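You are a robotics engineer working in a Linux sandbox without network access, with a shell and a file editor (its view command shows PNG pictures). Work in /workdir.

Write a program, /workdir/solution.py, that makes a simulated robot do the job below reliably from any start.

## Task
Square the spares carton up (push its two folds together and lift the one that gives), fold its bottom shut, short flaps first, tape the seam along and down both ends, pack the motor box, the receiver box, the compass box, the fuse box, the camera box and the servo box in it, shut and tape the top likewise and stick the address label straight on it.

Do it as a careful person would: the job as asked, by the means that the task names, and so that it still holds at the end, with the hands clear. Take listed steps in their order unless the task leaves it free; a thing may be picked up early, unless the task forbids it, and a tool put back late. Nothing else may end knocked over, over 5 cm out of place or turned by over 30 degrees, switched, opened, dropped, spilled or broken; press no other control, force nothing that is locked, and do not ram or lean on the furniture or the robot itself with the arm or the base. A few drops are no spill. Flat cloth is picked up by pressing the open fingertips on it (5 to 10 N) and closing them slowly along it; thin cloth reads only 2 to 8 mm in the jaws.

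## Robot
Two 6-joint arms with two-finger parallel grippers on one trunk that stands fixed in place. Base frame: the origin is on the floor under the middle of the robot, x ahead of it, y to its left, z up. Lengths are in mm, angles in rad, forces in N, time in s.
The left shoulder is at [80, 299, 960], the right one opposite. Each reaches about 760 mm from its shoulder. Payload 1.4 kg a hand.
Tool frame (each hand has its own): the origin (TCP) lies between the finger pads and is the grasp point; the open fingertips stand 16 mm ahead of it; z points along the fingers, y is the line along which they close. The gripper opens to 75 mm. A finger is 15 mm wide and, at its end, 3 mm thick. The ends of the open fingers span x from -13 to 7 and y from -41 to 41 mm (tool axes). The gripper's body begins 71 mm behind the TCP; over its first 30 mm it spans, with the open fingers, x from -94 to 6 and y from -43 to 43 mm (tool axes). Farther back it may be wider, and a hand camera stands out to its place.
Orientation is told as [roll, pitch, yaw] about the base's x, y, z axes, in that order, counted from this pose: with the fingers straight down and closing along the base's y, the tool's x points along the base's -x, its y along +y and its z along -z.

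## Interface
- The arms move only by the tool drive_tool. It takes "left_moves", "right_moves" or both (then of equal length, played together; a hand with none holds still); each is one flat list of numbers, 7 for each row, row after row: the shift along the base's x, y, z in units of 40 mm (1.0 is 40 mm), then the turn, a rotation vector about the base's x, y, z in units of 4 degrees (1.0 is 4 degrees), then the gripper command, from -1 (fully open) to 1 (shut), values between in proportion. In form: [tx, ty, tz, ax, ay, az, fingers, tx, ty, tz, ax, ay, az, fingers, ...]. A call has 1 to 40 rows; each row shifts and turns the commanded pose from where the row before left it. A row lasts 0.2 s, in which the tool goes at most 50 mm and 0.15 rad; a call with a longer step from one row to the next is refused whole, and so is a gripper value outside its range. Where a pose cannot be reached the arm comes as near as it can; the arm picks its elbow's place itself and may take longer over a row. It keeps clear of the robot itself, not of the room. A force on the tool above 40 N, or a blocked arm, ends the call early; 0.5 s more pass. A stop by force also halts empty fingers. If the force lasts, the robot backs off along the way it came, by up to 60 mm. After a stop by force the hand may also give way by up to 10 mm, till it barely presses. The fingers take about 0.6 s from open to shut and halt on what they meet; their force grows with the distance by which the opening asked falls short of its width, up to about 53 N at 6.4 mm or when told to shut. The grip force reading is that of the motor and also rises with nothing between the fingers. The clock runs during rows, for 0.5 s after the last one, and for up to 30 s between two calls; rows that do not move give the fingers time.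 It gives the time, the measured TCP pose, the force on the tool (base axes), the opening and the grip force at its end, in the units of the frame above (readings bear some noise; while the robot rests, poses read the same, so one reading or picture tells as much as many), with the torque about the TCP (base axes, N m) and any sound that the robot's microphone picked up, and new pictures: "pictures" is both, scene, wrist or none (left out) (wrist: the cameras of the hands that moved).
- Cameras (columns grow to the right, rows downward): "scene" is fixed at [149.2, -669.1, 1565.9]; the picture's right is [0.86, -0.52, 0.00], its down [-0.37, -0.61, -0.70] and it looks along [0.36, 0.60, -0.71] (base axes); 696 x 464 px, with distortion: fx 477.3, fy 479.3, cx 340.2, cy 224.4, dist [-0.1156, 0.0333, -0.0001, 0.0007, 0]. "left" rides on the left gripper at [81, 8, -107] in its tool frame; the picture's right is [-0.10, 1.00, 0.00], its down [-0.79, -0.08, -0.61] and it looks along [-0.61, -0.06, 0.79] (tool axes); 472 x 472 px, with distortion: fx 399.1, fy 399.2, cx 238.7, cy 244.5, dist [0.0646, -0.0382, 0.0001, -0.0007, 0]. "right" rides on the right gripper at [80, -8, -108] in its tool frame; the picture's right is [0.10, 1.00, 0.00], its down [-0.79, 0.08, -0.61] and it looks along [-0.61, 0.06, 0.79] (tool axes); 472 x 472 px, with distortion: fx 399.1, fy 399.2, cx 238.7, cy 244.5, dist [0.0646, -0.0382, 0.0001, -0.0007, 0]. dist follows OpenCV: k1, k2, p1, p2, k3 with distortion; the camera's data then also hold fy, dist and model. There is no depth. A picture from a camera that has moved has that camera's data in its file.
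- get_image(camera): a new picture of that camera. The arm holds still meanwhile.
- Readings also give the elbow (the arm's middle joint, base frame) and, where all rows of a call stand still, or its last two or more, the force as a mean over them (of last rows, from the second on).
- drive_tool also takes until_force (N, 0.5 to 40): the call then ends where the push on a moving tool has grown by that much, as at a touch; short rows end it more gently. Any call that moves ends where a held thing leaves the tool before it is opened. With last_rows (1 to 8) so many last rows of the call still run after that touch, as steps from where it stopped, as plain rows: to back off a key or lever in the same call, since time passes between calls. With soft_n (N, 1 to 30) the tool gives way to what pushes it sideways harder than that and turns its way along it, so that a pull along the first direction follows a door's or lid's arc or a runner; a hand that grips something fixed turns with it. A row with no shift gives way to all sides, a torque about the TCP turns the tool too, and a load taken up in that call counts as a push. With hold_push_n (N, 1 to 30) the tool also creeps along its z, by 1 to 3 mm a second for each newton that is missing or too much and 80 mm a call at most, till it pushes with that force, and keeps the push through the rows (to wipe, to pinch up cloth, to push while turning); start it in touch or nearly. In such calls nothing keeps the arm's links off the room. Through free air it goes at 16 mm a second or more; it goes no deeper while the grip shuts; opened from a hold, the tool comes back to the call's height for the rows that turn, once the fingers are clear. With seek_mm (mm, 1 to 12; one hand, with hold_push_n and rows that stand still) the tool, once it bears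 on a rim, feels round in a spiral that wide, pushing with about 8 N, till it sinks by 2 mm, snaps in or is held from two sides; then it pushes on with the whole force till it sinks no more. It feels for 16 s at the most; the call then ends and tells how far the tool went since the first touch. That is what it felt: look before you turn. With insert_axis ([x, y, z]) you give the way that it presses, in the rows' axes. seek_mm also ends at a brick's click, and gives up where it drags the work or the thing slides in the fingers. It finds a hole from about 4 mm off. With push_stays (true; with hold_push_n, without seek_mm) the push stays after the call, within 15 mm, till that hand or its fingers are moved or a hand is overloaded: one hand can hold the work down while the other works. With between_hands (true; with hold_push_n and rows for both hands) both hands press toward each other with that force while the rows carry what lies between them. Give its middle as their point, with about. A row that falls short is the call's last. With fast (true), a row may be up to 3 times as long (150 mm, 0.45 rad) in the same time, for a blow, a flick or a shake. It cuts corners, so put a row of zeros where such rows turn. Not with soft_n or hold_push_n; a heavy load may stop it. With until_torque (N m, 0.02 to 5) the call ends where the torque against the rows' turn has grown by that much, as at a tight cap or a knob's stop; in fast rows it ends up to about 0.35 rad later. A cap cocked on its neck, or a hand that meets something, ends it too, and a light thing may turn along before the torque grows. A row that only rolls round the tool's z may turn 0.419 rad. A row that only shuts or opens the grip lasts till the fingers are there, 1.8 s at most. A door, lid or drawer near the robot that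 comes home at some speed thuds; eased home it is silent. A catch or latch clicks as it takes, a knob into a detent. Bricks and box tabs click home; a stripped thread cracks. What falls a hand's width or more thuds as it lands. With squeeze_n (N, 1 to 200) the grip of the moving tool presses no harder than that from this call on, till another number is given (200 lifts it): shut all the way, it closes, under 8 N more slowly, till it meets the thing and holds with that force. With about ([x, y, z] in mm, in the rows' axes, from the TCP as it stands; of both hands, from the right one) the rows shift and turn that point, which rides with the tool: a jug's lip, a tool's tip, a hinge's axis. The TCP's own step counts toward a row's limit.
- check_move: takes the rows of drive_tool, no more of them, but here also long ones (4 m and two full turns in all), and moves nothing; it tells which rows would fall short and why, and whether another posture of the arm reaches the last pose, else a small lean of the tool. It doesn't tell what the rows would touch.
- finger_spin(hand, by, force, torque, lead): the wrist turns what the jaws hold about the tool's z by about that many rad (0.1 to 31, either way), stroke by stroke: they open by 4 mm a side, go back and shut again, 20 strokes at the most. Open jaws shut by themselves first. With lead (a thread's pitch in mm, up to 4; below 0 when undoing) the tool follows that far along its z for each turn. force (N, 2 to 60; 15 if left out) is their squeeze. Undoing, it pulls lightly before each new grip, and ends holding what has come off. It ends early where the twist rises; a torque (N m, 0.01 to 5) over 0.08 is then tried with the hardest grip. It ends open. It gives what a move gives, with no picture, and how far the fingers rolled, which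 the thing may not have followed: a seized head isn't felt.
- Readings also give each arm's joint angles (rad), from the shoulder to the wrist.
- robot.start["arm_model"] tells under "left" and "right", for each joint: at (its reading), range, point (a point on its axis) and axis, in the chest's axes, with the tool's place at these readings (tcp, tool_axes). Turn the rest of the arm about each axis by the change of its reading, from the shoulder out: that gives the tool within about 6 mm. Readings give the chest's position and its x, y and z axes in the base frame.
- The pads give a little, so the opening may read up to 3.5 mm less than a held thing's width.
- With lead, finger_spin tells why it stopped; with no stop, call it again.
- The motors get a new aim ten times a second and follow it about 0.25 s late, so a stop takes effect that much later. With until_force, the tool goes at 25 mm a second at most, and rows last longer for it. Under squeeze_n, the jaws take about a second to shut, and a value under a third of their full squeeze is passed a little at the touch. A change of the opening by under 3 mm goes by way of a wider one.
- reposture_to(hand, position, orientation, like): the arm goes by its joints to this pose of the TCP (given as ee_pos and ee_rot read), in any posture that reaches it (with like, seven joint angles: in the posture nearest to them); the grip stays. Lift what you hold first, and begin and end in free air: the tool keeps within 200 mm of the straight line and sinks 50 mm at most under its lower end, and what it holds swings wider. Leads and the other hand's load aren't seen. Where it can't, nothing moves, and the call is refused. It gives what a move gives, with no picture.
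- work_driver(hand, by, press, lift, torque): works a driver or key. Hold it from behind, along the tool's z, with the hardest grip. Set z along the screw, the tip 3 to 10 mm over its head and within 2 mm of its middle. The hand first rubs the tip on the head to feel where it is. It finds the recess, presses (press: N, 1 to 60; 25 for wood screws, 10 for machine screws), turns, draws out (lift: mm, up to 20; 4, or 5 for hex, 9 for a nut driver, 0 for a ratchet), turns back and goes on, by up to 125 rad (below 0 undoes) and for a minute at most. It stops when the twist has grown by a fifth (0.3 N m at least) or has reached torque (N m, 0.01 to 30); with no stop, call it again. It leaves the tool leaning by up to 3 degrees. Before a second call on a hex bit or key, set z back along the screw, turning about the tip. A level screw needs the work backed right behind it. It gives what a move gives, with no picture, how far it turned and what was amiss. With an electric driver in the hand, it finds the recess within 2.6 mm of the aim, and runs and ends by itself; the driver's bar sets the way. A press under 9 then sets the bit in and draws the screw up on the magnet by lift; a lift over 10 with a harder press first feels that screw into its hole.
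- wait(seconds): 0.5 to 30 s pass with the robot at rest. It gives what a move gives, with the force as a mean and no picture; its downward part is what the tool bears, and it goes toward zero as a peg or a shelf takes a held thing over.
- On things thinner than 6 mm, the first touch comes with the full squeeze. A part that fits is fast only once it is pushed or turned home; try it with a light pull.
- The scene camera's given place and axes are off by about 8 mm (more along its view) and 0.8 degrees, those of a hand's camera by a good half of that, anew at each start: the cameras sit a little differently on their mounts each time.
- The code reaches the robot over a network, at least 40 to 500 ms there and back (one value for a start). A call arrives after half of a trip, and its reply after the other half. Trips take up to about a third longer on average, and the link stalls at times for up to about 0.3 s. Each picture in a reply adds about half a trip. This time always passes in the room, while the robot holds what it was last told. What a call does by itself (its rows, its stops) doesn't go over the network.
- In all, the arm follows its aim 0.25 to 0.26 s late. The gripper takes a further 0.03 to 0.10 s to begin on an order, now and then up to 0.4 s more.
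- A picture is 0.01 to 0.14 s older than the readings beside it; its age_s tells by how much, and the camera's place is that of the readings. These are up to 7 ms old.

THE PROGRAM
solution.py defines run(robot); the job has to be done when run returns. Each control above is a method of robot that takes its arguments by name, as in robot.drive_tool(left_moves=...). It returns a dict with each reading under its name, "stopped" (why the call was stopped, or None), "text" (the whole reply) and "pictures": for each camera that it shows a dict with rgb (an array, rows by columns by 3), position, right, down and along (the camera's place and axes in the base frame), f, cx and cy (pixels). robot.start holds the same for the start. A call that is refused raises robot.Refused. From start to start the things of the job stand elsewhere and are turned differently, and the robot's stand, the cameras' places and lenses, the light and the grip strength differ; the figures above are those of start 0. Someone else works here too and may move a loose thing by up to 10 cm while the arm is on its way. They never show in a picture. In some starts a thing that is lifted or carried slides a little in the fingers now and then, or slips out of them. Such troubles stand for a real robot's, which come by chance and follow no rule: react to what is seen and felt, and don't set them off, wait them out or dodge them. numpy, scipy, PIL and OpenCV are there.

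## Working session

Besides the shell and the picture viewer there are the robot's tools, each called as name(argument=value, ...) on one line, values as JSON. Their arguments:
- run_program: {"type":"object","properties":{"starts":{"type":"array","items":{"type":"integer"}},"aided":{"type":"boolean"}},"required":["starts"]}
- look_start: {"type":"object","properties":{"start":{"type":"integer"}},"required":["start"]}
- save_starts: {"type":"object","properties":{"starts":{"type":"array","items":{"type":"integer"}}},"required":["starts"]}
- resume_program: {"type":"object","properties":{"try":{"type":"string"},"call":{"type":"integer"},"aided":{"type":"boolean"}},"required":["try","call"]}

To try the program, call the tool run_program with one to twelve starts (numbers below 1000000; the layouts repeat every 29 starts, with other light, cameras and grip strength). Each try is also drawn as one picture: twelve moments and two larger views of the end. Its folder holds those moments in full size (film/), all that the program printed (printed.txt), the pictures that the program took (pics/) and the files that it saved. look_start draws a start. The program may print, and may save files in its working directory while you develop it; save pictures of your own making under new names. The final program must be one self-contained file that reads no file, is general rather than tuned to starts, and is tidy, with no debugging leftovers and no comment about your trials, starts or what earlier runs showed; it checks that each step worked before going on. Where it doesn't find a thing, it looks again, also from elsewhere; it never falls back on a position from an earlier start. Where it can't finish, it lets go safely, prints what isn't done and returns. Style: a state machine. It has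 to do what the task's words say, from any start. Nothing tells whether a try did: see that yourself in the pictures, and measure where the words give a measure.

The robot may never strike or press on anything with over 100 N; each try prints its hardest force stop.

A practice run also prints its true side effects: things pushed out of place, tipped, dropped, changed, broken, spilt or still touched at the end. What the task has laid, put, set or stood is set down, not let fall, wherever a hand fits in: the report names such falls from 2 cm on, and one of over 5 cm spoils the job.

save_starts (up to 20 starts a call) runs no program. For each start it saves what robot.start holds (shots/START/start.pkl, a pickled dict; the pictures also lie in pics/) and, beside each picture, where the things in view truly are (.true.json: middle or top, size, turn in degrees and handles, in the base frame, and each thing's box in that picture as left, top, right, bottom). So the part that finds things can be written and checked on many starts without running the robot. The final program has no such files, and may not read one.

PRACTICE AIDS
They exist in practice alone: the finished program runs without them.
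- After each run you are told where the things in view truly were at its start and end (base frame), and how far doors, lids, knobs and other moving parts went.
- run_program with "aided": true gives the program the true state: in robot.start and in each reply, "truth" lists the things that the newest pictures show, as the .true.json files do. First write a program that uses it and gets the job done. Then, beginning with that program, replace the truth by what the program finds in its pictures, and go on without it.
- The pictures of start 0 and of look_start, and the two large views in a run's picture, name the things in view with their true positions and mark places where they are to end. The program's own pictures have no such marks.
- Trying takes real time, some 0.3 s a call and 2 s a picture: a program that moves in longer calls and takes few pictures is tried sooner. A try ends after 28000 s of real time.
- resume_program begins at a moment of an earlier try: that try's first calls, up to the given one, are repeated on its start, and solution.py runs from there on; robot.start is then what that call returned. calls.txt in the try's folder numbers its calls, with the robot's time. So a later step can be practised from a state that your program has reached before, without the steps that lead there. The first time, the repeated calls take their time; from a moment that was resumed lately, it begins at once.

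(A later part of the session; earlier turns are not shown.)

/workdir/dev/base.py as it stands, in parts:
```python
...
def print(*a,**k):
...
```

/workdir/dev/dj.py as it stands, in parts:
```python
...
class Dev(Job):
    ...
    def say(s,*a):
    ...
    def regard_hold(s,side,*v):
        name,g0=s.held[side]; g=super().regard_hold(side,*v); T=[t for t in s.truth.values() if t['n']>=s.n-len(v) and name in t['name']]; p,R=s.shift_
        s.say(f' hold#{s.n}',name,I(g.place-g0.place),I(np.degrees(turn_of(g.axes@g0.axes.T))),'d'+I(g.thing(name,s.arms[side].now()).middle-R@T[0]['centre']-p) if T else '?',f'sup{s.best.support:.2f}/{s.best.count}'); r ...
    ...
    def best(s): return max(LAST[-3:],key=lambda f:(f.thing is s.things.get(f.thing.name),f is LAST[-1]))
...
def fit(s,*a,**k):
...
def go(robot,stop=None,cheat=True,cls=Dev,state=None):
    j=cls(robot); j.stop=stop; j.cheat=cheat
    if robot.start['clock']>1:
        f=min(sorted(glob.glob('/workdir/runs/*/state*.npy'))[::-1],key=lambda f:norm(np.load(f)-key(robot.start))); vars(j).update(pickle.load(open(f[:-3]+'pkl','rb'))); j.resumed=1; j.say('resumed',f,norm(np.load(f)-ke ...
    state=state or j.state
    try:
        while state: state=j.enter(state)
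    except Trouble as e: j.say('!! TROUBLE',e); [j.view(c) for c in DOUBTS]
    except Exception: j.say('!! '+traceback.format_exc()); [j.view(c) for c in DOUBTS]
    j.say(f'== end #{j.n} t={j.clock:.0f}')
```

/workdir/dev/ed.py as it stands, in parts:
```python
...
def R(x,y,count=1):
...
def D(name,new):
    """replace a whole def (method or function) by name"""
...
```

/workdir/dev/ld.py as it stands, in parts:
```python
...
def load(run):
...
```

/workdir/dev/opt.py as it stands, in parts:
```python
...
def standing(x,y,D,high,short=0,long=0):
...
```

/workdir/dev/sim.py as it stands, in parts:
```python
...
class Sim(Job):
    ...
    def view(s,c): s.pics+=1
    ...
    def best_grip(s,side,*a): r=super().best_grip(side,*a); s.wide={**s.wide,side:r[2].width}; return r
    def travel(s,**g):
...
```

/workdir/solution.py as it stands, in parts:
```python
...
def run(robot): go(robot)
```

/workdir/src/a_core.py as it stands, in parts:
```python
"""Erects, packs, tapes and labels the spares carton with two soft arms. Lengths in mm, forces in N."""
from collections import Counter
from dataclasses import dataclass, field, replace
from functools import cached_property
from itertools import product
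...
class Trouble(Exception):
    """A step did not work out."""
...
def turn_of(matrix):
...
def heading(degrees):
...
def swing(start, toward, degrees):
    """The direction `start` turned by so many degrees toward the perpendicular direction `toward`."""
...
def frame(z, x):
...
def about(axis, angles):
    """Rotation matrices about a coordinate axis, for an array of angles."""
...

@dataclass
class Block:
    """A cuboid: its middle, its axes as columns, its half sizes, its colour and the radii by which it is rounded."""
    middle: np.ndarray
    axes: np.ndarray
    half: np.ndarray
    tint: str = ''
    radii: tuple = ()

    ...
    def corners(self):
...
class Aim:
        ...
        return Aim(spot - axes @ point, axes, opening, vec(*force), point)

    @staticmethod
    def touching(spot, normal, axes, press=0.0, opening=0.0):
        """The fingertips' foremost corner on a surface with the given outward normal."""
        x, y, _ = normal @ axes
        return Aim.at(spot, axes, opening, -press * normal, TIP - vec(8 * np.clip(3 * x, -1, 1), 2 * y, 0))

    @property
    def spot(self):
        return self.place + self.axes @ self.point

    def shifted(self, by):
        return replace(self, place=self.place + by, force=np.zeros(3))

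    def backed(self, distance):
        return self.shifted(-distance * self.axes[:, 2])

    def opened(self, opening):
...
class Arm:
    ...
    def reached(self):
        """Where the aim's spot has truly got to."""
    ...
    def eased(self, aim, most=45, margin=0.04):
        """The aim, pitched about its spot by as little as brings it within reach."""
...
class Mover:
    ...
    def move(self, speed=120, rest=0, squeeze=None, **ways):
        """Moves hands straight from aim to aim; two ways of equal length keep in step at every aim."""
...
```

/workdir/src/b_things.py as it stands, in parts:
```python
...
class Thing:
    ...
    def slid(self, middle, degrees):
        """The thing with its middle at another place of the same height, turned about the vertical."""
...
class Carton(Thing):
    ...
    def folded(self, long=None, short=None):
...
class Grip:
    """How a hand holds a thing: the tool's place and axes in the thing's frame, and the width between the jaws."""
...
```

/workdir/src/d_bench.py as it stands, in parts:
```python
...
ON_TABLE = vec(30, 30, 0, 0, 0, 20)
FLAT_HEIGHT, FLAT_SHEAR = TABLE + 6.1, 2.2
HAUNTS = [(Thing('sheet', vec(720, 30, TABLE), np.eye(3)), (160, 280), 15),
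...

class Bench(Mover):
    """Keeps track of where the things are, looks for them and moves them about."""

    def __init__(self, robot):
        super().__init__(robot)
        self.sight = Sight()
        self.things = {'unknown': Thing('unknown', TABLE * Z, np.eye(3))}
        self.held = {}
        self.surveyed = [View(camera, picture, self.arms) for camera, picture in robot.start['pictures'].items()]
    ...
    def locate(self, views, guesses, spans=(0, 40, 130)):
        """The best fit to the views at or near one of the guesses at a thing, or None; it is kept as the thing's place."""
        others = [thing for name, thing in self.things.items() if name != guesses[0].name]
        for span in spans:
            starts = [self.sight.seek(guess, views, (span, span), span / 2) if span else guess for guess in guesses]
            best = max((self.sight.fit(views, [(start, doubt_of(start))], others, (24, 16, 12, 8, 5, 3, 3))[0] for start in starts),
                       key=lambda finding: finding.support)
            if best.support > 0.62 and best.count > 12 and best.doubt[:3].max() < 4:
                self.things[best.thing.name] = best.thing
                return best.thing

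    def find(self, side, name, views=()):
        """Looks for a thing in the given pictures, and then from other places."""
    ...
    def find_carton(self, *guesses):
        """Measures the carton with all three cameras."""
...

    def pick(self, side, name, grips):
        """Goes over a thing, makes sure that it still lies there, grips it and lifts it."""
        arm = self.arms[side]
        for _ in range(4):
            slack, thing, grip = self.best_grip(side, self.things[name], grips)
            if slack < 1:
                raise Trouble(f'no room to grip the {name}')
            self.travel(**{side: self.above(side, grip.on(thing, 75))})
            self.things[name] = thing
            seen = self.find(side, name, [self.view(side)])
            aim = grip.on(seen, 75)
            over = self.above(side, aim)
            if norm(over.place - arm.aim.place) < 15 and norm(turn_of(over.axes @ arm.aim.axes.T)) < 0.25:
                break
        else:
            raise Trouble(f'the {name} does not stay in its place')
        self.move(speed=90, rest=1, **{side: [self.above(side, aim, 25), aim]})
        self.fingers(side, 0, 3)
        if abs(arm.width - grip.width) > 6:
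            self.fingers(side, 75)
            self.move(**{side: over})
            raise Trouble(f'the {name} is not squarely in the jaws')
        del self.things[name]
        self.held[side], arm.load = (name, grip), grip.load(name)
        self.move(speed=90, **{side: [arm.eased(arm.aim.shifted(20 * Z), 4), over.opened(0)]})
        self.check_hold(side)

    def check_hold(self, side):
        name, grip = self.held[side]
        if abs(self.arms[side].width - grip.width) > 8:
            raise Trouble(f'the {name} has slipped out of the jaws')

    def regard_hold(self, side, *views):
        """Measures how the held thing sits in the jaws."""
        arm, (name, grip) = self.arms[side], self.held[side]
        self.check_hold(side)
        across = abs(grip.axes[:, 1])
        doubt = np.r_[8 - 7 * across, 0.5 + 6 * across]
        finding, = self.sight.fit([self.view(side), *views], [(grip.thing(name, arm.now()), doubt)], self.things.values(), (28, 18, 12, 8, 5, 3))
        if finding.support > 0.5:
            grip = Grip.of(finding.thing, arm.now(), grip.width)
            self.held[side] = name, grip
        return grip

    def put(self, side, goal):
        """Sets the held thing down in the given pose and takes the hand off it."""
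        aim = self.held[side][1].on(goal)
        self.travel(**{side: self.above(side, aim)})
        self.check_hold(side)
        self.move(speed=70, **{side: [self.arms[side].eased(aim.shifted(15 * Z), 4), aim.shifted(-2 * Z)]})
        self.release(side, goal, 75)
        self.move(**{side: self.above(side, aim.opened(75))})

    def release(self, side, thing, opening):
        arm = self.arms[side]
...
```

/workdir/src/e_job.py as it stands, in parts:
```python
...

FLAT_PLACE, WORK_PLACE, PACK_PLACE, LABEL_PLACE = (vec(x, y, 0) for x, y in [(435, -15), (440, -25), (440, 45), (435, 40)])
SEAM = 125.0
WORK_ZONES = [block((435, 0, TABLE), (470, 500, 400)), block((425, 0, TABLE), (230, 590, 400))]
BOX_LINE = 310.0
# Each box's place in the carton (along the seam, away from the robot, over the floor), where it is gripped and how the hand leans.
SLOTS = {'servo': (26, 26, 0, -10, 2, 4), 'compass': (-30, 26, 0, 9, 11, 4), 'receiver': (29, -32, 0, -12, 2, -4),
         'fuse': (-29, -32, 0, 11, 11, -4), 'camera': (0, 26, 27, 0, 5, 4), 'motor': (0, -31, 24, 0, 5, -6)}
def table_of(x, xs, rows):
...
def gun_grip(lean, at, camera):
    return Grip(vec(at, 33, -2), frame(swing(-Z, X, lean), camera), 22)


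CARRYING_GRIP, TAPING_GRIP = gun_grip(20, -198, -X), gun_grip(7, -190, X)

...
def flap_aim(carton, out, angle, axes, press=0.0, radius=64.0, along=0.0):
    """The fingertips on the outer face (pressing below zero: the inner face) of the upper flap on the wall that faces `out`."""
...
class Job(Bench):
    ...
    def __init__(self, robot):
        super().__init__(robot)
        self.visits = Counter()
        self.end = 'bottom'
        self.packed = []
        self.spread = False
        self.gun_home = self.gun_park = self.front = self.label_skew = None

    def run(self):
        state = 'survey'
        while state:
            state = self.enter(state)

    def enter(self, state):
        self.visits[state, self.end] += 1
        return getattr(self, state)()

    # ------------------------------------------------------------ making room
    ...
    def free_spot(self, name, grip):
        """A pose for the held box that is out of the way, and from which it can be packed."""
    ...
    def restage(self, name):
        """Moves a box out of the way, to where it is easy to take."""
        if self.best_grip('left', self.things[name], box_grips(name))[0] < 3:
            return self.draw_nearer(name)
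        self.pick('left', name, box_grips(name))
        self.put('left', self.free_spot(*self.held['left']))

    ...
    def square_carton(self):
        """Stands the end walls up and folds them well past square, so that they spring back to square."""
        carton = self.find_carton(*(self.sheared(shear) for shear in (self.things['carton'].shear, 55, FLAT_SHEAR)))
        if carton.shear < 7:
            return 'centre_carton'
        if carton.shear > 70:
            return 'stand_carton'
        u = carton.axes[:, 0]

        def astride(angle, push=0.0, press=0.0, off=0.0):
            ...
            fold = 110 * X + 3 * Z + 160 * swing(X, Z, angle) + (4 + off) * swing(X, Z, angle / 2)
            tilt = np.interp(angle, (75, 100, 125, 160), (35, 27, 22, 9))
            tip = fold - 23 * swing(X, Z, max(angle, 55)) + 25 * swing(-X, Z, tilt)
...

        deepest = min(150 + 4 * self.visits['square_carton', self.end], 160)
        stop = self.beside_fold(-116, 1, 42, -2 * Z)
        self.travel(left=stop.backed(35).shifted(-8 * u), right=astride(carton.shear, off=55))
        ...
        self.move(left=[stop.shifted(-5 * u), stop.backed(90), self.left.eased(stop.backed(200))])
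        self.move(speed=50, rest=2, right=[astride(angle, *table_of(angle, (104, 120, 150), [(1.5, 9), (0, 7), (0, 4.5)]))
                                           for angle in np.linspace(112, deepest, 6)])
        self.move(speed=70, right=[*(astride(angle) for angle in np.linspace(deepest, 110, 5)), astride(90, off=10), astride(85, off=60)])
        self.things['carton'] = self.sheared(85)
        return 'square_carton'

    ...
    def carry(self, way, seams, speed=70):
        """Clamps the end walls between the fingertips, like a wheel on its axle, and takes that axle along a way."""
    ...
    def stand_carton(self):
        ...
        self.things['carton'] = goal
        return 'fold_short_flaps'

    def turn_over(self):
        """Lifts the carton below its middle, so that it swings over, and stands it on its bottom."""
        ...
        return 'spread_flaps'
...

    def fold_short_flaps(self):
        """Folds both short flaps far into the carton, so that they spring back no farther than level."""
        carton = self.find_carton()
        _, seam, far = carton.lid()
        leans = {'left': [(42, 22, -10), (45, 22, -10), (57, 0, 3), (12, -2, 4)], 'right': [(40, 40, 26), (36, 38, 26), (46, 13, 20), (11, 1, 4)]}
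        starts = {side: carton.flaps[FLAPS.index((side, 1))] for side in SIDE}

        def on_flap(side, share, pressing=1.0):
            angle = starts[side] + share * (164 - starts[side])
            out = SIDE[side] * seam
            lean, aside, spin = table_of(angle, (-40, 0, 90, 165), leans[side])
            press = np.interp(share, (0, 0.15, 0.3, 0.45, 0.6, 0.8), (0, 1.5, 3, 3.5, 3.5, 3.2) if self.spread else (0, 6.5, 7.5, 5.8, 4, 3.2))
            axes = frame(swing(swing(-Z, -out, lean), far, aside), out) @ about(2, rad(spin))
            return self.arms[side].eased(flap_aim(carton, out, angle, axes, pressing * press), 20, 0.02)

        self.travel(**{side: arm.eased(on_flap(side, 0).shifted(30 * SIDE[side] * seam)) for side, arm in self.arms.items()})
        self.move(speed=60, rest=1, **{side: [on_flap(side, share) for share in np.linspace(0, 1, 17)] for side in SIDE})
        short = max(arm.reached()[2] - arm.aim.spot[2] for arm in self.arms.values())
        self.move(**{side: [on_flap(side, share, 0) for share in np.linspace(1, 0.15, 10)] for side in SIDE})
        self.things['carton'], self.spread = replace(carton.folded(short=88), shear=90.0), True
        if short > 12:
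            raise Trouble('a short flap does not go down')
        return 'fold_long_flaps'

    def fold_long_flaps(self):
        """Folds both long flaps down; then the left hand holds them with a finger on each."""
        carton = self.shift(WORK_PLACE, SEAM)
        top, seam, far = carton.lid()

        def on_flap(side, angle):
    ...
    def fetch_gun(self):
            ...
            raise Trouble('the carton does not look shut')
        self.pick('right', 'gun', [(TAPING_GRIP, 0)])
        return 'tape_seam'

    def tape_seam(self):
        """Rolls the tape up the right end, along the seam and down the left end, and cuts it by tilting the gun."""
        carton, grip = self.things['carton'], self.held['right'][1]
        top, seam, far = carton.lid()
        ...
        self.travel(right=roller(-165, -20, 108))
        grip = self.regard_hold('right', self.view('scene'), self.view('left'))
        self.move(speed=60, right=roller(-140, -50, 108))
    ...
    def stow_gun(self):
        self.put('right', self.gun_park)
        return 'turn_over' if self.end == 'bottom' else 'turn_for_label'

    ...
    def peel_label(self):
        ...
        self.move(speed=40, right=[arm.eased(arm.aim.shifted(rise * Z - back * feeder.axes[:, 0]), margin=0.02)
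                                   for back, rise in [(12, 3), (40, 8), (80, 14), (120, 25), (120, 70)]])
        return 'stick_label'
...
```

```bash
cd /workdir && python3 - <<'E'
import sys; sys.path.insert(0,'dev')
from ed import *
D('fingers','''
    def fingers(self, side, opening, rest=2, squeeze=None):
        self.move(rest=rest, squeeze=squeeze, **{side: self.arms[side].aim.opened(opening)})
''')
D('above','''
    def above(self, side, aim, height):
        return self.arms[side].eased(aim.backed(20).shifted(height * Z))
''')
D('pick','''
    def pick(self, side, name, grips):
        """Goes over a thing, makes sure that it still lies there, grips it and lifts it."""
        arm = self.arms[side]
        for _ in range(4):
            slack, thing, grip = self.best_grip(side, self.things[name], grips)
            if slack < 1:
                raise Trouble(f'no room to grip the {name}')
            self.travel(**{side: self.above(side, grip.on(thing, 75), 45)})
            self.things[name] = thing
            seen = self.find(side, name, [self.view(side)])
            aim = grip.on(seen, 75)
            over = self.above(side, aim, 45)
            if norm(over.place - arm.aim.place) < 15 and norm(turn_of(over.axes @ arm.aim.axes.T)) < 0.25:
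                break
        else:
            raise Trouble(f'the {name} does not stay in its place')
        self.move(speed=90, rest=1, **{side: [self.above(side, aim, 25), aim]})
        self.fingers(side, 0, 3, SQUEEZE[side])
        if abs(arm.width - grip.width) > 6:
            self.fingers(side, min(arm.width + 14, 75))
            self.move(**{side: over.opened(arm.aim.opening)})
            raise Trouble(f'the {name} is not squarely in the jaws')
        self.held[side], arm.load = Hold(self.things.pop(name), grip), grip.load(name)
        self.move(speed=70, **{side: [arm.eased(arm.aim.shifted(20 * Z), 4), self.above(side, arm.aim, CARRY_HEIGHT[side])]})
        self.regard_hold(side)
''')
D('check_hold','''
    def check_hold(self, side):
        hold = self.held[side]
        if abs(self.arms[side].width - hold.grip.width) > 8:
            raise Trouble(f'the {hold.lay.name} has slipped out of the jaws')
''')
D('regard_hold','''
    def regard_hold(self, side, *views):
        """Measures how the held thing sits in the jaws; it may have slid in them or pivoted between the pads."""
        arm, hold = self.arms[side], self.held[side]
        self.check_hold(side)
        views, across = [self.view(side), *views], abs(hold.grip.axes[:, 1])
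        for pivot in (0, 15, -15, 30, -30, 50, -50):
            guess = replace(hold.grip, axes=hold.grip.axes @ about(1, rad(pivot))).thing(hold.lay.name, arm.now())
            finding, = self.sight.fit(views, [(guess, np.r_[8 - 7 * across, 0.5 + 6 * across])], self.things.values(), (28, 18, 12, 8, 5, 3))
            if finding.support > 0.6:
                hold.grip = Grip.of(finding.thing, arm.now(), hold.grip.width)
                break
        return hold.grip
''')
D('put','''
    def put(self, side, goal):
        """Sets the held thing down in the given pose and takes the hand off it."""
        arm = self.arms[side]
        self.travel(**{side: self.above(side, self.held[side].grip.on(goal), CARRY_HEIGHT[side])})
        aim = self.regard_hold(side).on(goal)
        self.move(speed=70, **{side: [arm.eased(aim.shifted(15 * Z)), arm.eased(aim.shifted(-2 * Z), margin=0)]})
        self.release(side, goal, 75)
        self.move(**{side: self.above(side, arm.aim, 45)})
''')
R('''class Bench(Mover):''','''@dataclass
class Hold:
    """A thing in a hand: how it lay before, and how it is gripped."""
    lay: Thing
    grip: Grip


class Bench(Mover):''')
R("FLAT_HEIGHT, FLAT_SHEAR =","SQUEEZE = {'left': 16, 'right': 200}\nCARRY_HEIGHT = {'left': 45, 'right': 130}\nFLAT_HEIGHT, FLAT_SHEAR =")
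R("self.free_spot(*self.held['left'])","self.free_spot(name, self.held['left'].grip)")
R("self.things['carton'], self.held['right'][1]","self.things['carton'], self.held['right'].grip")
R("name,g0=s.held[side];","name,g0=s.held[side].lay.name,s.held[side].grip;")
R("Grip(vec(at, 33, -2)","Grip(vec(at, 33, -5)")
R("gun_grip(20, -198, -X), gun_grip(7, -190, X)","gun_grip(22, -195, -X), gun_grip(7, -184, X)")
R("        deepest = min(150 + 4 * self.visits['square_carton', self.end], 160)\n","")
R("(104, 120, 150), [(1.5, 9), (0, 7), (0, 4.5)]","(104, 120), [(1.5, 9), (0, 8)]")
R("np.linspace(112, deepest, 6)","(112, 120, 128, 136)")
R("np.linspace(deepest, 110, 5)","(136, 123, 110)")
R("(75, 100, 125, 160), (35, 27, 22, 9)","(75, 100, 136), (35, 27, 19)")
D('stand_carton','''
    def tumble(self, offset, goal):
        """Lifts the carton by its near side, so that it swings a quarter turn, and sets it down as the goal."""
        carton = self.things['carton']
        seam, far = heading(carton.seam), heading(goal.seam - 90)
        axle, end = carton.place - 62 * heading(carton.seam - 90) + offset * Z, goal.place + 62 * Z + offset * far
        high = TABLE + 8 + max(norm(np.cross(b.corners() - axle, seam), axis=1).max() for b in carton.blocks)
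        self.carry([axle, vec(*axle[:2], high), vec(*end[:2], high) - 25 * far, end - 2 * Z], [carton.seam, carton.seam, goal.seam, goal.seam])
        self.things['carton'] = goal
        if self.find_carton(goal, carton.slid(end + 62 * far, goal.seam - carton.seam)).axes[:, 1] @ goal.axes[:, 1] < 0.5:
            raise Trouble('the carton has not swung over')

    def stand_carton(self):
        """Stands the lying carton up: at first on its top flaps, later on its taped bottom."""
        place, lower = (WORK_PLACE, 0) if self.end == 'bottom' else (PACK_PLACE, 90)
        self.tumble(0, standing(place, SEAM, lower, 180 - self.things['carton'].shear))
        return 'fold_short_flaps' if self.end == 'bottom' else 'spread_flaps'
''')
D('turn_over','''
    def lay_carton(self):
        """Lays the carton on its side, the open top toward the robot."""
        axes = np.column_stack([-heading(105), heading(15), Z])
        self.tumble(-12, replace(self.find_carton(), place=LYING_PLACE + (TABLE + 83) * Z, axes=axes))
        self.end, self.spread = 'top', False
        return 'stand_carton'
''')
R("return 'turn_over' if","return 'lay_carton' if")
R("FLAT_PLACE, WORK_PLACE, PACK_PLACE, LABEL_PLACE = (vec(x, y, 0) for x, y in [(435, -15), (440, -25), (440, 45), (435, 40)])",
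  "FLAT_PLACE, WORK_PLACE, LYING_PLACE, PACK_PLACE, LABEL_PLACE = np.array([(435, -15, 0), (440, -25, 0), (465, 15, 0), (440, 45, 0), (435, 40, 0)])")
R("if best.support > 0.62 and","if best.support > (0.72 if best.count > 100 else 0.62) and")
D('fold_short_flaps','''
    def fold_short_flaps(self):
        """Folds both short flaps right down into the carton, so that they spring back no farther than level."""
        carton = self.find_carton()
        _, seam, far = carton.lid()
        leans = {'left': [(42, 22, -10), (45, 22, -10), (57, 0, 3), (12, -2, 4), (0, 0, 0)],
                 'right': [(40, 40, 26), (36, 38, 26), (46, 13, 20), (11, 1, 4), (0, 8, 0)]}
        starts = {side: carton.flaps[FLAPS.index((side, 1))] for side in SIDE}

        def on_flap(side, angle, pressing=1.0):
            out = SIDE[side] * seam
            lean, aside, spin = table_of(angle, (-40, 0, 90, 165, 178), leans[side])
            press = np.interp(angle - starts[side], (0, 25, 50, 75, 100, 130), (0, 1.5, 3, 3.5, 3.5, 3.4) if self.spread else (0, 6.5, 7.5, 5.8, 4, 3.4))
            axes = frame(swing(swing(-Z, -out, lean), far, aside), out) @ about(2, rad(spin))
            return self.arms[side].eased(flap_aim(carton, out, angle, axes, pressing * press), 20, 0.02)

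        self.travel(**{side: arm.eased(on_flap(side, starts[side]).shifted(30 * SIDE[side] * seam)) for side, arm in self.arms.items()})
        self.move(speed=60, **{side: [on_flap(side, angle) for angle in np.linspace(starts[side], 140, 15)] for side in SIDE})
        short = 0
        for side, arm in self.arms.items():
            self.move(speed=50, rest=2, **{side: [on_flap(side, angle) for angle in (152, 165, 176)]})
            short = max(short, (arm.aim.spot - arm.reached()) @ seam * SIDE[side])
            self.move(speed=80, **{side: [on_flap(side, angle) for angle in (165, 152, 140)]})
        self.move(**{side: [on_flap(side, angle, 0) for angle in np.linspace(140, 25, 9)] for side in SIDE})
        self.things['carton'], self.spread = replace(carton.folded(short=92), shear=90.0), True
        if short > 16:
            raise Trouble('a short flap does not go down')
        return 'fold_long_flaps'
''')
E
sed -i 's/s.out.append(f.  !! {j.state}/&/' dev/sim.py; python3 dev/sim.py 7 5 4 17 23 2 | cut -c1-200
```

```text
7: t=758 cpu=18 pics=118 clear=2 pack=6 drag=0 park=gun[296 -455 769] y67 skew=0
  fold_short_flaps:331 left gap (-7, 'wrist', 6)/9
  fold_short_flaps:331 left gap (-6, 'wrist', 6)/9
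5: t=776 cpu=17 pics=121 clear=1 pack=7 drag=0 park=gun[411 -472 769] y33 skew=0
  fold_short_flaps:331 left gap (-7, 'wrist', 6)/9
  fold_short_flaps:331 left gap (-6, 'wrist', 6)/9
4: t=802 cpu=16 pics=127 clear=3 pack=7 drag=0 park=gun[418 -451 769] y33 skew=0
  fold_short_flaps:331 left gap (-7, 'wrist', 6)/9
  fold_short_flaps:331 left gap (-6, 'wrist', 6)/9
17: t=781 cpu=20 pics=121 clear=1 pack=7 drag=0 park=gun[564 -461 769] y46 skew=10
  fold_short_flaps:331 left gap (-7, 'wrist', 6)/9
  fold_short_flaps:331 left gap (-6, 'wrist', 6)/9
  peel_label:470 right limit -0.28 row 22/28 [221 -401 851] q[-82 37 133 57 58 -7]
  peel_label:470 right gap (-29, 'body', 23)/28
23: t=791 cpu=18 pics=121 clear=0 pack=8 drag=0 park=gun[406 -492 769] y27 skew=0
  fold_short_flaps:331 left gap (-7, 'wrist', 6)/9
  fold_short_flaps:331 left gap (-5, 'wrist', 6)/9
2: t=842 cpu=19 pics=133 clear=4 pack=8 drag=0 park=gun[410 -443 769] y48 skew=0
  fold_short_flaps:331 left gap (-7, 'wrist', 6)/9
  fold_short_flaps:331 left gap (-5, 'wrist', 6)/9
```

```bash
cd /workdir && grep -l -i 'label' runs/02*/printed.txt runs/02*/log.txt 2>/dev/null; for f in $(grep -l -i 'label' runs/02*/log.txt 2>/dev/null| tail -2); do echo $f; cut -c1-220 $f | head -24; done
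```

```text
runs/028_start0/log.txt
runs/029_start0/log.txt
runs/028_start0/log.txt
resumed 159 246.2 246.4
#162 t=252 R[459 -276 793] e[3 -4 3] r1 F[-1 -0 2] w22 | address label:[529 -457 815] y-121 t0 bb=90 fb=90 label feeder:[551 -471 777] y-121 t0 lb=90 th=91  
  .. #163 right gap -16 row 5/6 load 60
#163 t=254 R[461 -270 753] e[6 2 13] r2 F[1 -1 5] w22 | address label:[529 -457 815] y-121 t0 bb=90 fb=90 label feeder:[551 -471 777] y-121 t0 lb=90 th=91  
#164 t=254 R[461 -271 753] e[5 2 13] r2 F[-0 -1 4] w22 | address label:[529 -457 815] y-121 t0 bb=90 fb=90 label feeder:[551 -471 777] y-121 t0 lb=90 th=91  
#165 t=256 R[458 -273 744] e[2 -0 4] r1 F[0 -1 -1] w50 | address label:[529 -457 815] y-121 t0 bb=90 fb=90 label feeder:[551 -471 777] y-121 t0 lb=90 th=91  
#166 t=257 R[448 -287 785] e[-3 2 -2] r1 F[0 -0 -2] w50 | address label:[529 -457 815] y-121 t0 bb=90 fb=90 label feeder:[551 -471 777] y-121 t0 lb=90 th=91  
#167 t=260 R[441 -417 842] e[-0 -1 2] r0 F[1 -0 -0] w24 | address label:[529 -457 815] y-121 t0 bb=90 fb=90 label feeder:[551 -471 777] y-121 t0 lb=90 rb=90 th=91  
#168 pic scene | address label:[529 -457 815] y-121 t0 bb=90 fb=90 label feeder:[551 -471 777] y-121 t0 lb=90 th=91
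#169 pic right | address label:[529 -457 815] y-121 t0 bb=90 fb=90 label feeder:[551 -471 777] y-121 t0 lb=90 th=91
   carton [428 -1 871] u [ 0.33 -0.94  0.  ] v [ 0. -0. -1.] th 91
#170 t=262 R[453 -423 816] e[-1 0 1] r0 F[-0 2 1] w24 | address label:[529 -457 815] y-121 t0 bb=90 fb=90 label feeder:[551 -471 777] y-121 t0 lb=90 th=91  
#171 pic scene | address label:[529 -457 815] y-121 t0 bb=90 fb=90 label feeder:[551 -471 777] y-121 t0 lb=90 th=91
#172 pic right | address label:[529 -457 815] y-121 t0 bb=90 fb=90 label feeder:[551 -471 777] y-121 t0 lb=90 th=91
   carton [428 -1 871] u [ 0.33 -0.94  0.  ] v [ 0. -0. -1.] th 91
  .. #173 right gap -15 row 4/5 finger 22
#173 t=264 R[482 -442 817] e[-1 -1 2] r1 F[-1 -0 0] w24 | address label:[529 -457 815] y-121 t0 bb=90 fb=90 label feeder:[551 -471 777] y-121 t0 lb=90 rb=90 th=91  
#174 pic scene | address label:[529 -457 815] y-121 t0 bb=90 fb=90 label feeder:[551 -471 777] y-121 t0 lb=90 rb=90 th=91
#175 pic right | address label:[529 -457 815] y-121 t0 bb=90 fb=90 label feeder:[551 -471 777] y-121 t0 lb=90 rb=90 th=91
   carton [428 -1 871] u [ 0.33 -0.94  0.  ] v [ 0. -0. -1.] th 91
  .. #176 right gap -8 row 0/4 finger 22
#176 t=266 R[482 -442 818] e[-1 -1 3] r1 F[-1 0 0] w1 | address label:[529 -457 819] y-121 t1 bb=90 fb=90 label feeder:[551 -471 777] y-121 t0 lb=90 rb=90 th=91  
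#177 pic scene | address label:[529 -457 819] y-121 t1 bb=90 fb=90 label feeder:[551 -471 777] y-121 t0 lb=90 rb=90 th=91
#178 pic right | address label:[529 -457 819] y-121 t1 bb=90 fb=90 label feeder:[551 -471 777] y-121 t0 lb=90 rb=90 th=91
runs/029_start0/log.txt
resumed 195 278.4 278.7
#199 t=280 L[413 57 1032] e[-1 -1 -1] r1 F[-2 1 -2] w0 | address label:[415 -14 1023] y-114 t35 bb=90 fb=90 lb=90 rb=90 th=91  
#200 t=282 R[359 21 984] e[1 -0 1] r0 F[2 2 0] w0 | address label:[401 1 962] y-127 t25 bb=90 fb=90 lb=90 rb=90 th=91  
#201 pic scene | address label:[401 1 963] y-127 t23 bb=90 fb=90 lb=90 rb=90 th=91
#202 pic left | address label:[402 1 964] y-127 t21 bb=90 fb=90 rb=90 th=91
   carton [428 -2 871] u [ 0.33 -0.94  0.  ] v [-0. -0. -1.] th 91
#203 t=283 R[358 20 960] e[-0 -0 2] r0 F[0 -0 1] w0 | address label:[401 1 943] y-127 t19 bb=90 fb=90 rb=90 th=91  
#204 pic scene | address label:[401 1 943] y-127 t19 bb=90 fb=90 rb=90 th=91
#205 pic left | address label:[401 1 943] y-127 t19 bb=90 fb=90 rb=90 th=91
   carton [428 -2 871] u [ 0.33 -0.94  0.  ] v [-0. -0. -1.] th 91
#206 t=284 R[358 21 944] e[-1 -0 1] r0 F[0 -1 0] w0 | address label:[404 0 935] y-127 t12 bb=90 fb=90 rb=90 th=91  
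#207 pic scene | address label:[404 0 935] y-127 t12 bb=90 fb=90 rb=90 th=91
#208 pic left | address label:[404 0 935] y-127 t12 bb=90 fb=90 rb=90 th=91
   carton [428 -2 871] u [ 0.33 -0.94  0.  ] v [-0. -0. -1.] th 91
#209 t=286 R[359 20 933] e[0 -1 2] r0 F[0 2 1] w0 | address label:[404 1 929] y-127 t8 bb=90 fb=90 rb=90 th=91  
#210 pic scene | address label:[404 1 929] y-127 t8 bb=90 fb=90 rb=90 th=91
#211 pic left | address label:[404 1 929] y-127 t8 bb=90 fb=90 rb=90 th=91
   carton [428 -2 871] u [ 0.33 -0.94  0.  ] v [-0. -0. -1.] th 91
#212 t=289 L[413 -7 929] e[1 1 6] r0 F[-2 3 8] w0 | address label:[404 1 929] y-127 t9 bb=90 fb=90 rb=90 th=91  
#213 pic scene | address label:[404 1 929] y-127 t9 bb=90 fb=90 rb=90 th=91
#214 pic left | address label:[404 1 929] y-127 t9 bb=90 fb=90 rb=90 th=91
   carton [428 -2 871] u [ 0.33 -0.94  0.  ] v [-0. -0. -1.] th 91
  .. #215 right gap -0 row 0/3 finger 22
#215 t=291 R[358 21 937] e[-0 0 6] r1 F[0 1 0] w10 | address label:[404 1 930] y-127 t0 bb=90 fb=90 rb=90 th=91  
```

```bash
cd /workdir && grep -E '^#(179|18[0-9]) t' runs/028_start0/log.txt | cut -c1-105; python3 - <<'E'
import sys; sys.path.insert(0,'dev')
from ed import *
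R("np.linspace(starts[side], 140, 15)","np.linspace(starts[side], 128, 14)")
R("for angle in (152, 165, 176)]","for angle in (140, 152, 165, 176)]")
R("for angle in (165, 152, 140)]","for angle in (165, 152, 140, 128)]")
R("np.linspace(140, 25, 9)","np.linspace(128, 25, 8)")
R("[(12, 3), (40, 8), (80, 14), (120, 25), (120, 70)]","[(12, 3), (30, 14), (35, 45), (35, 110)]")
R('''    def run(self):
        state = 'survey'
        while state:
            state = self.enter(state)

    def enter(self, state):
        self.visits[state, self.end] += 1
        return getattr(self, state)()
''','''    def run(self, state='survey'):
        while state:
            try:
                state = self.enter(state)
            except (Trouble, self.robot.Refused) as trouble:
                print(f'{state}: {trouble}')
                state = self.recover(state)

    def enter(self, state):
        self.visits[state, self.end] += 1
        if self.visits[state, self.end] > 24:
            raise Trouble('no headway')
        return getattr(self, state)()

    def recover(self, state):
        """Lets go safely after a step has failed, and names the state from which to try it again, if any."""
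        self.failures[state, self.end] += 1
        for step, side in product((self.back_off, self.empty_hand, self.rest), SIDE):
            with suppress(Trouble, self.robot.Refused):
                step(side)
        if self.failures[state, self.end] <= (8 if state in ('clear_boxes', 'pack') else 3):
            return AGAIN_FROM.get(state, state)
        print(f'Not done: {state.replace("_", " ")} (at the {self.end} of the carton) and all that follows it.')

    def back_off(self, side):
        arm = self.arms[side]
        now = replace(arm.now(), opening=arm.aim.opening)
        self.move(speed=80, **{side: [now, self.above(side, now, 30)]})

    def empty_hand(self, side):
        """Puts a held thing back where it lay; one that has slipped out is taken to lie under the hand."""
        if side in self.held:
            lay = self.held[side].lay
            try:
                self.check_hold(side)
            except Trouble:
                return self.release(side, lay.slid(self.arms[side].aim.place, 0), 75)
            self.put(side, lay)
''')
R("self.visits = Counter()","self.visits, self.failures = Counter(), Counter()")
R("from collections import Counter\n","from collections import Counter\nfrom contextlib import suppress\n")
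R("BOX_LINE = 310.0\n","""BOX_LINE = 310.0
AGAIN_FROM = {'open_carton': 'square_carton', 'fetch_gun': 'fold_long_flaps', 'tape_seam': 'fold_long_flaps', 'stick_label': 'peel_label'}
""")
R("""        self.pick('right', 'gun', [(TAPING_GRIP, 0)])
""","""        self.pick('right', 'gun', [(TAPING_GRIP, 0)])
        if norm(turn_of(self.held['right'].grip.axes @ TAPING_GRIP.axes.T)) > rad(10):
            self.put('right', self.gun_park)
            return 'fetch_gun'
""")
R("""        while state: state=j.enter(state)
""","""        j.run(state)
""")
R("""    @property
    def best(s)""","""    limit=2
    def recover(s,state):
        s.say('!! TROUBLE',sys.exc_info()[1]); [s.view(c) for c in DOUBTS]
        if sum(s.failures.values())>=s.limit: return None
        return super().recover(state)
    @property
    def best(s)""")
E
cat > dev/lg <<'E'
#!/bin/bash
# lg RUN [width] [from-state]
for d in $(ls -d /workdir/runs/${1}*); do echo "--- $(basename $d)"; awk -v s="== ${3:-survey}" 'index($0,s)==1{on=1} on||(/!!/&&!/heard: (rip|snap)/)' $d/log.txt | cut -c1-${2:-170} | sed 's/ th=8[5-9]//; s/ th=9[0-5]//; s/ th=2 //; s/  */ /g'; done
E
python3 dev/sim.py 17 22 | cut -c1-200
```

```text
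#179 t=267 R[475 -436 819] e[3 -2 1] r1 F[2 0 1] w0 | address label:[522 -452 819] y-121 t7 bb=90 fb=90 l
#182 t=268 R[450 -421 821] e[0 -0 -2] r1 F[1 -1 -2] w0 | address label:[497 -434 818] y-120 t7 bb=90 fb=9
#185 t=270 R[414 -401 825] e[-1 -0 -2] r1 F[1 -0 -1] w0 | address label:[461 -414 821] y-120 t9 bb=90 fb=
#188 t=272 R[380 -380 833] e[-1 -1 -2] r1 F[1 0 -1] w0 | address label:[424 -394 816] y-120 t22 bb=90 fb=
17: t=780 cpu=20 pics=121 clear=1 pack=7 drag=0 park=gun[564 -461 769] y46 skew=10
  fold_short_flaps:362 left gap (-13, 'wrist', 8)/11
  fold_short_flaps:362 left gap (-11, 'wrist', 8)/11
  peel_label:504 right gap (-1, 'cam', 4)/17
22: t=792 cpu=17 pics=121 clear=1 pack=8 drag=0 park=gun[562 -461 769] y52 skew=-5
  fold_short_flaps:362 left gap (-13, 'wrist', 8)/11
  fold_short_flaps:362 left gap (-11, 'wrist', 8)/11
  peel_label:500 right limit -0.11 row 6/7 [288 -431 830] q[-66 4 158 -9 44 30]
  peel_label:502 right limit -0.11 row 0/4 [293 -430 827] q[-64 5 158 -12 44 31]
  peel_label:504 right limit -0.02 row 8/19 [273 -434 850] q[-70 6 147 17 46 24]
```

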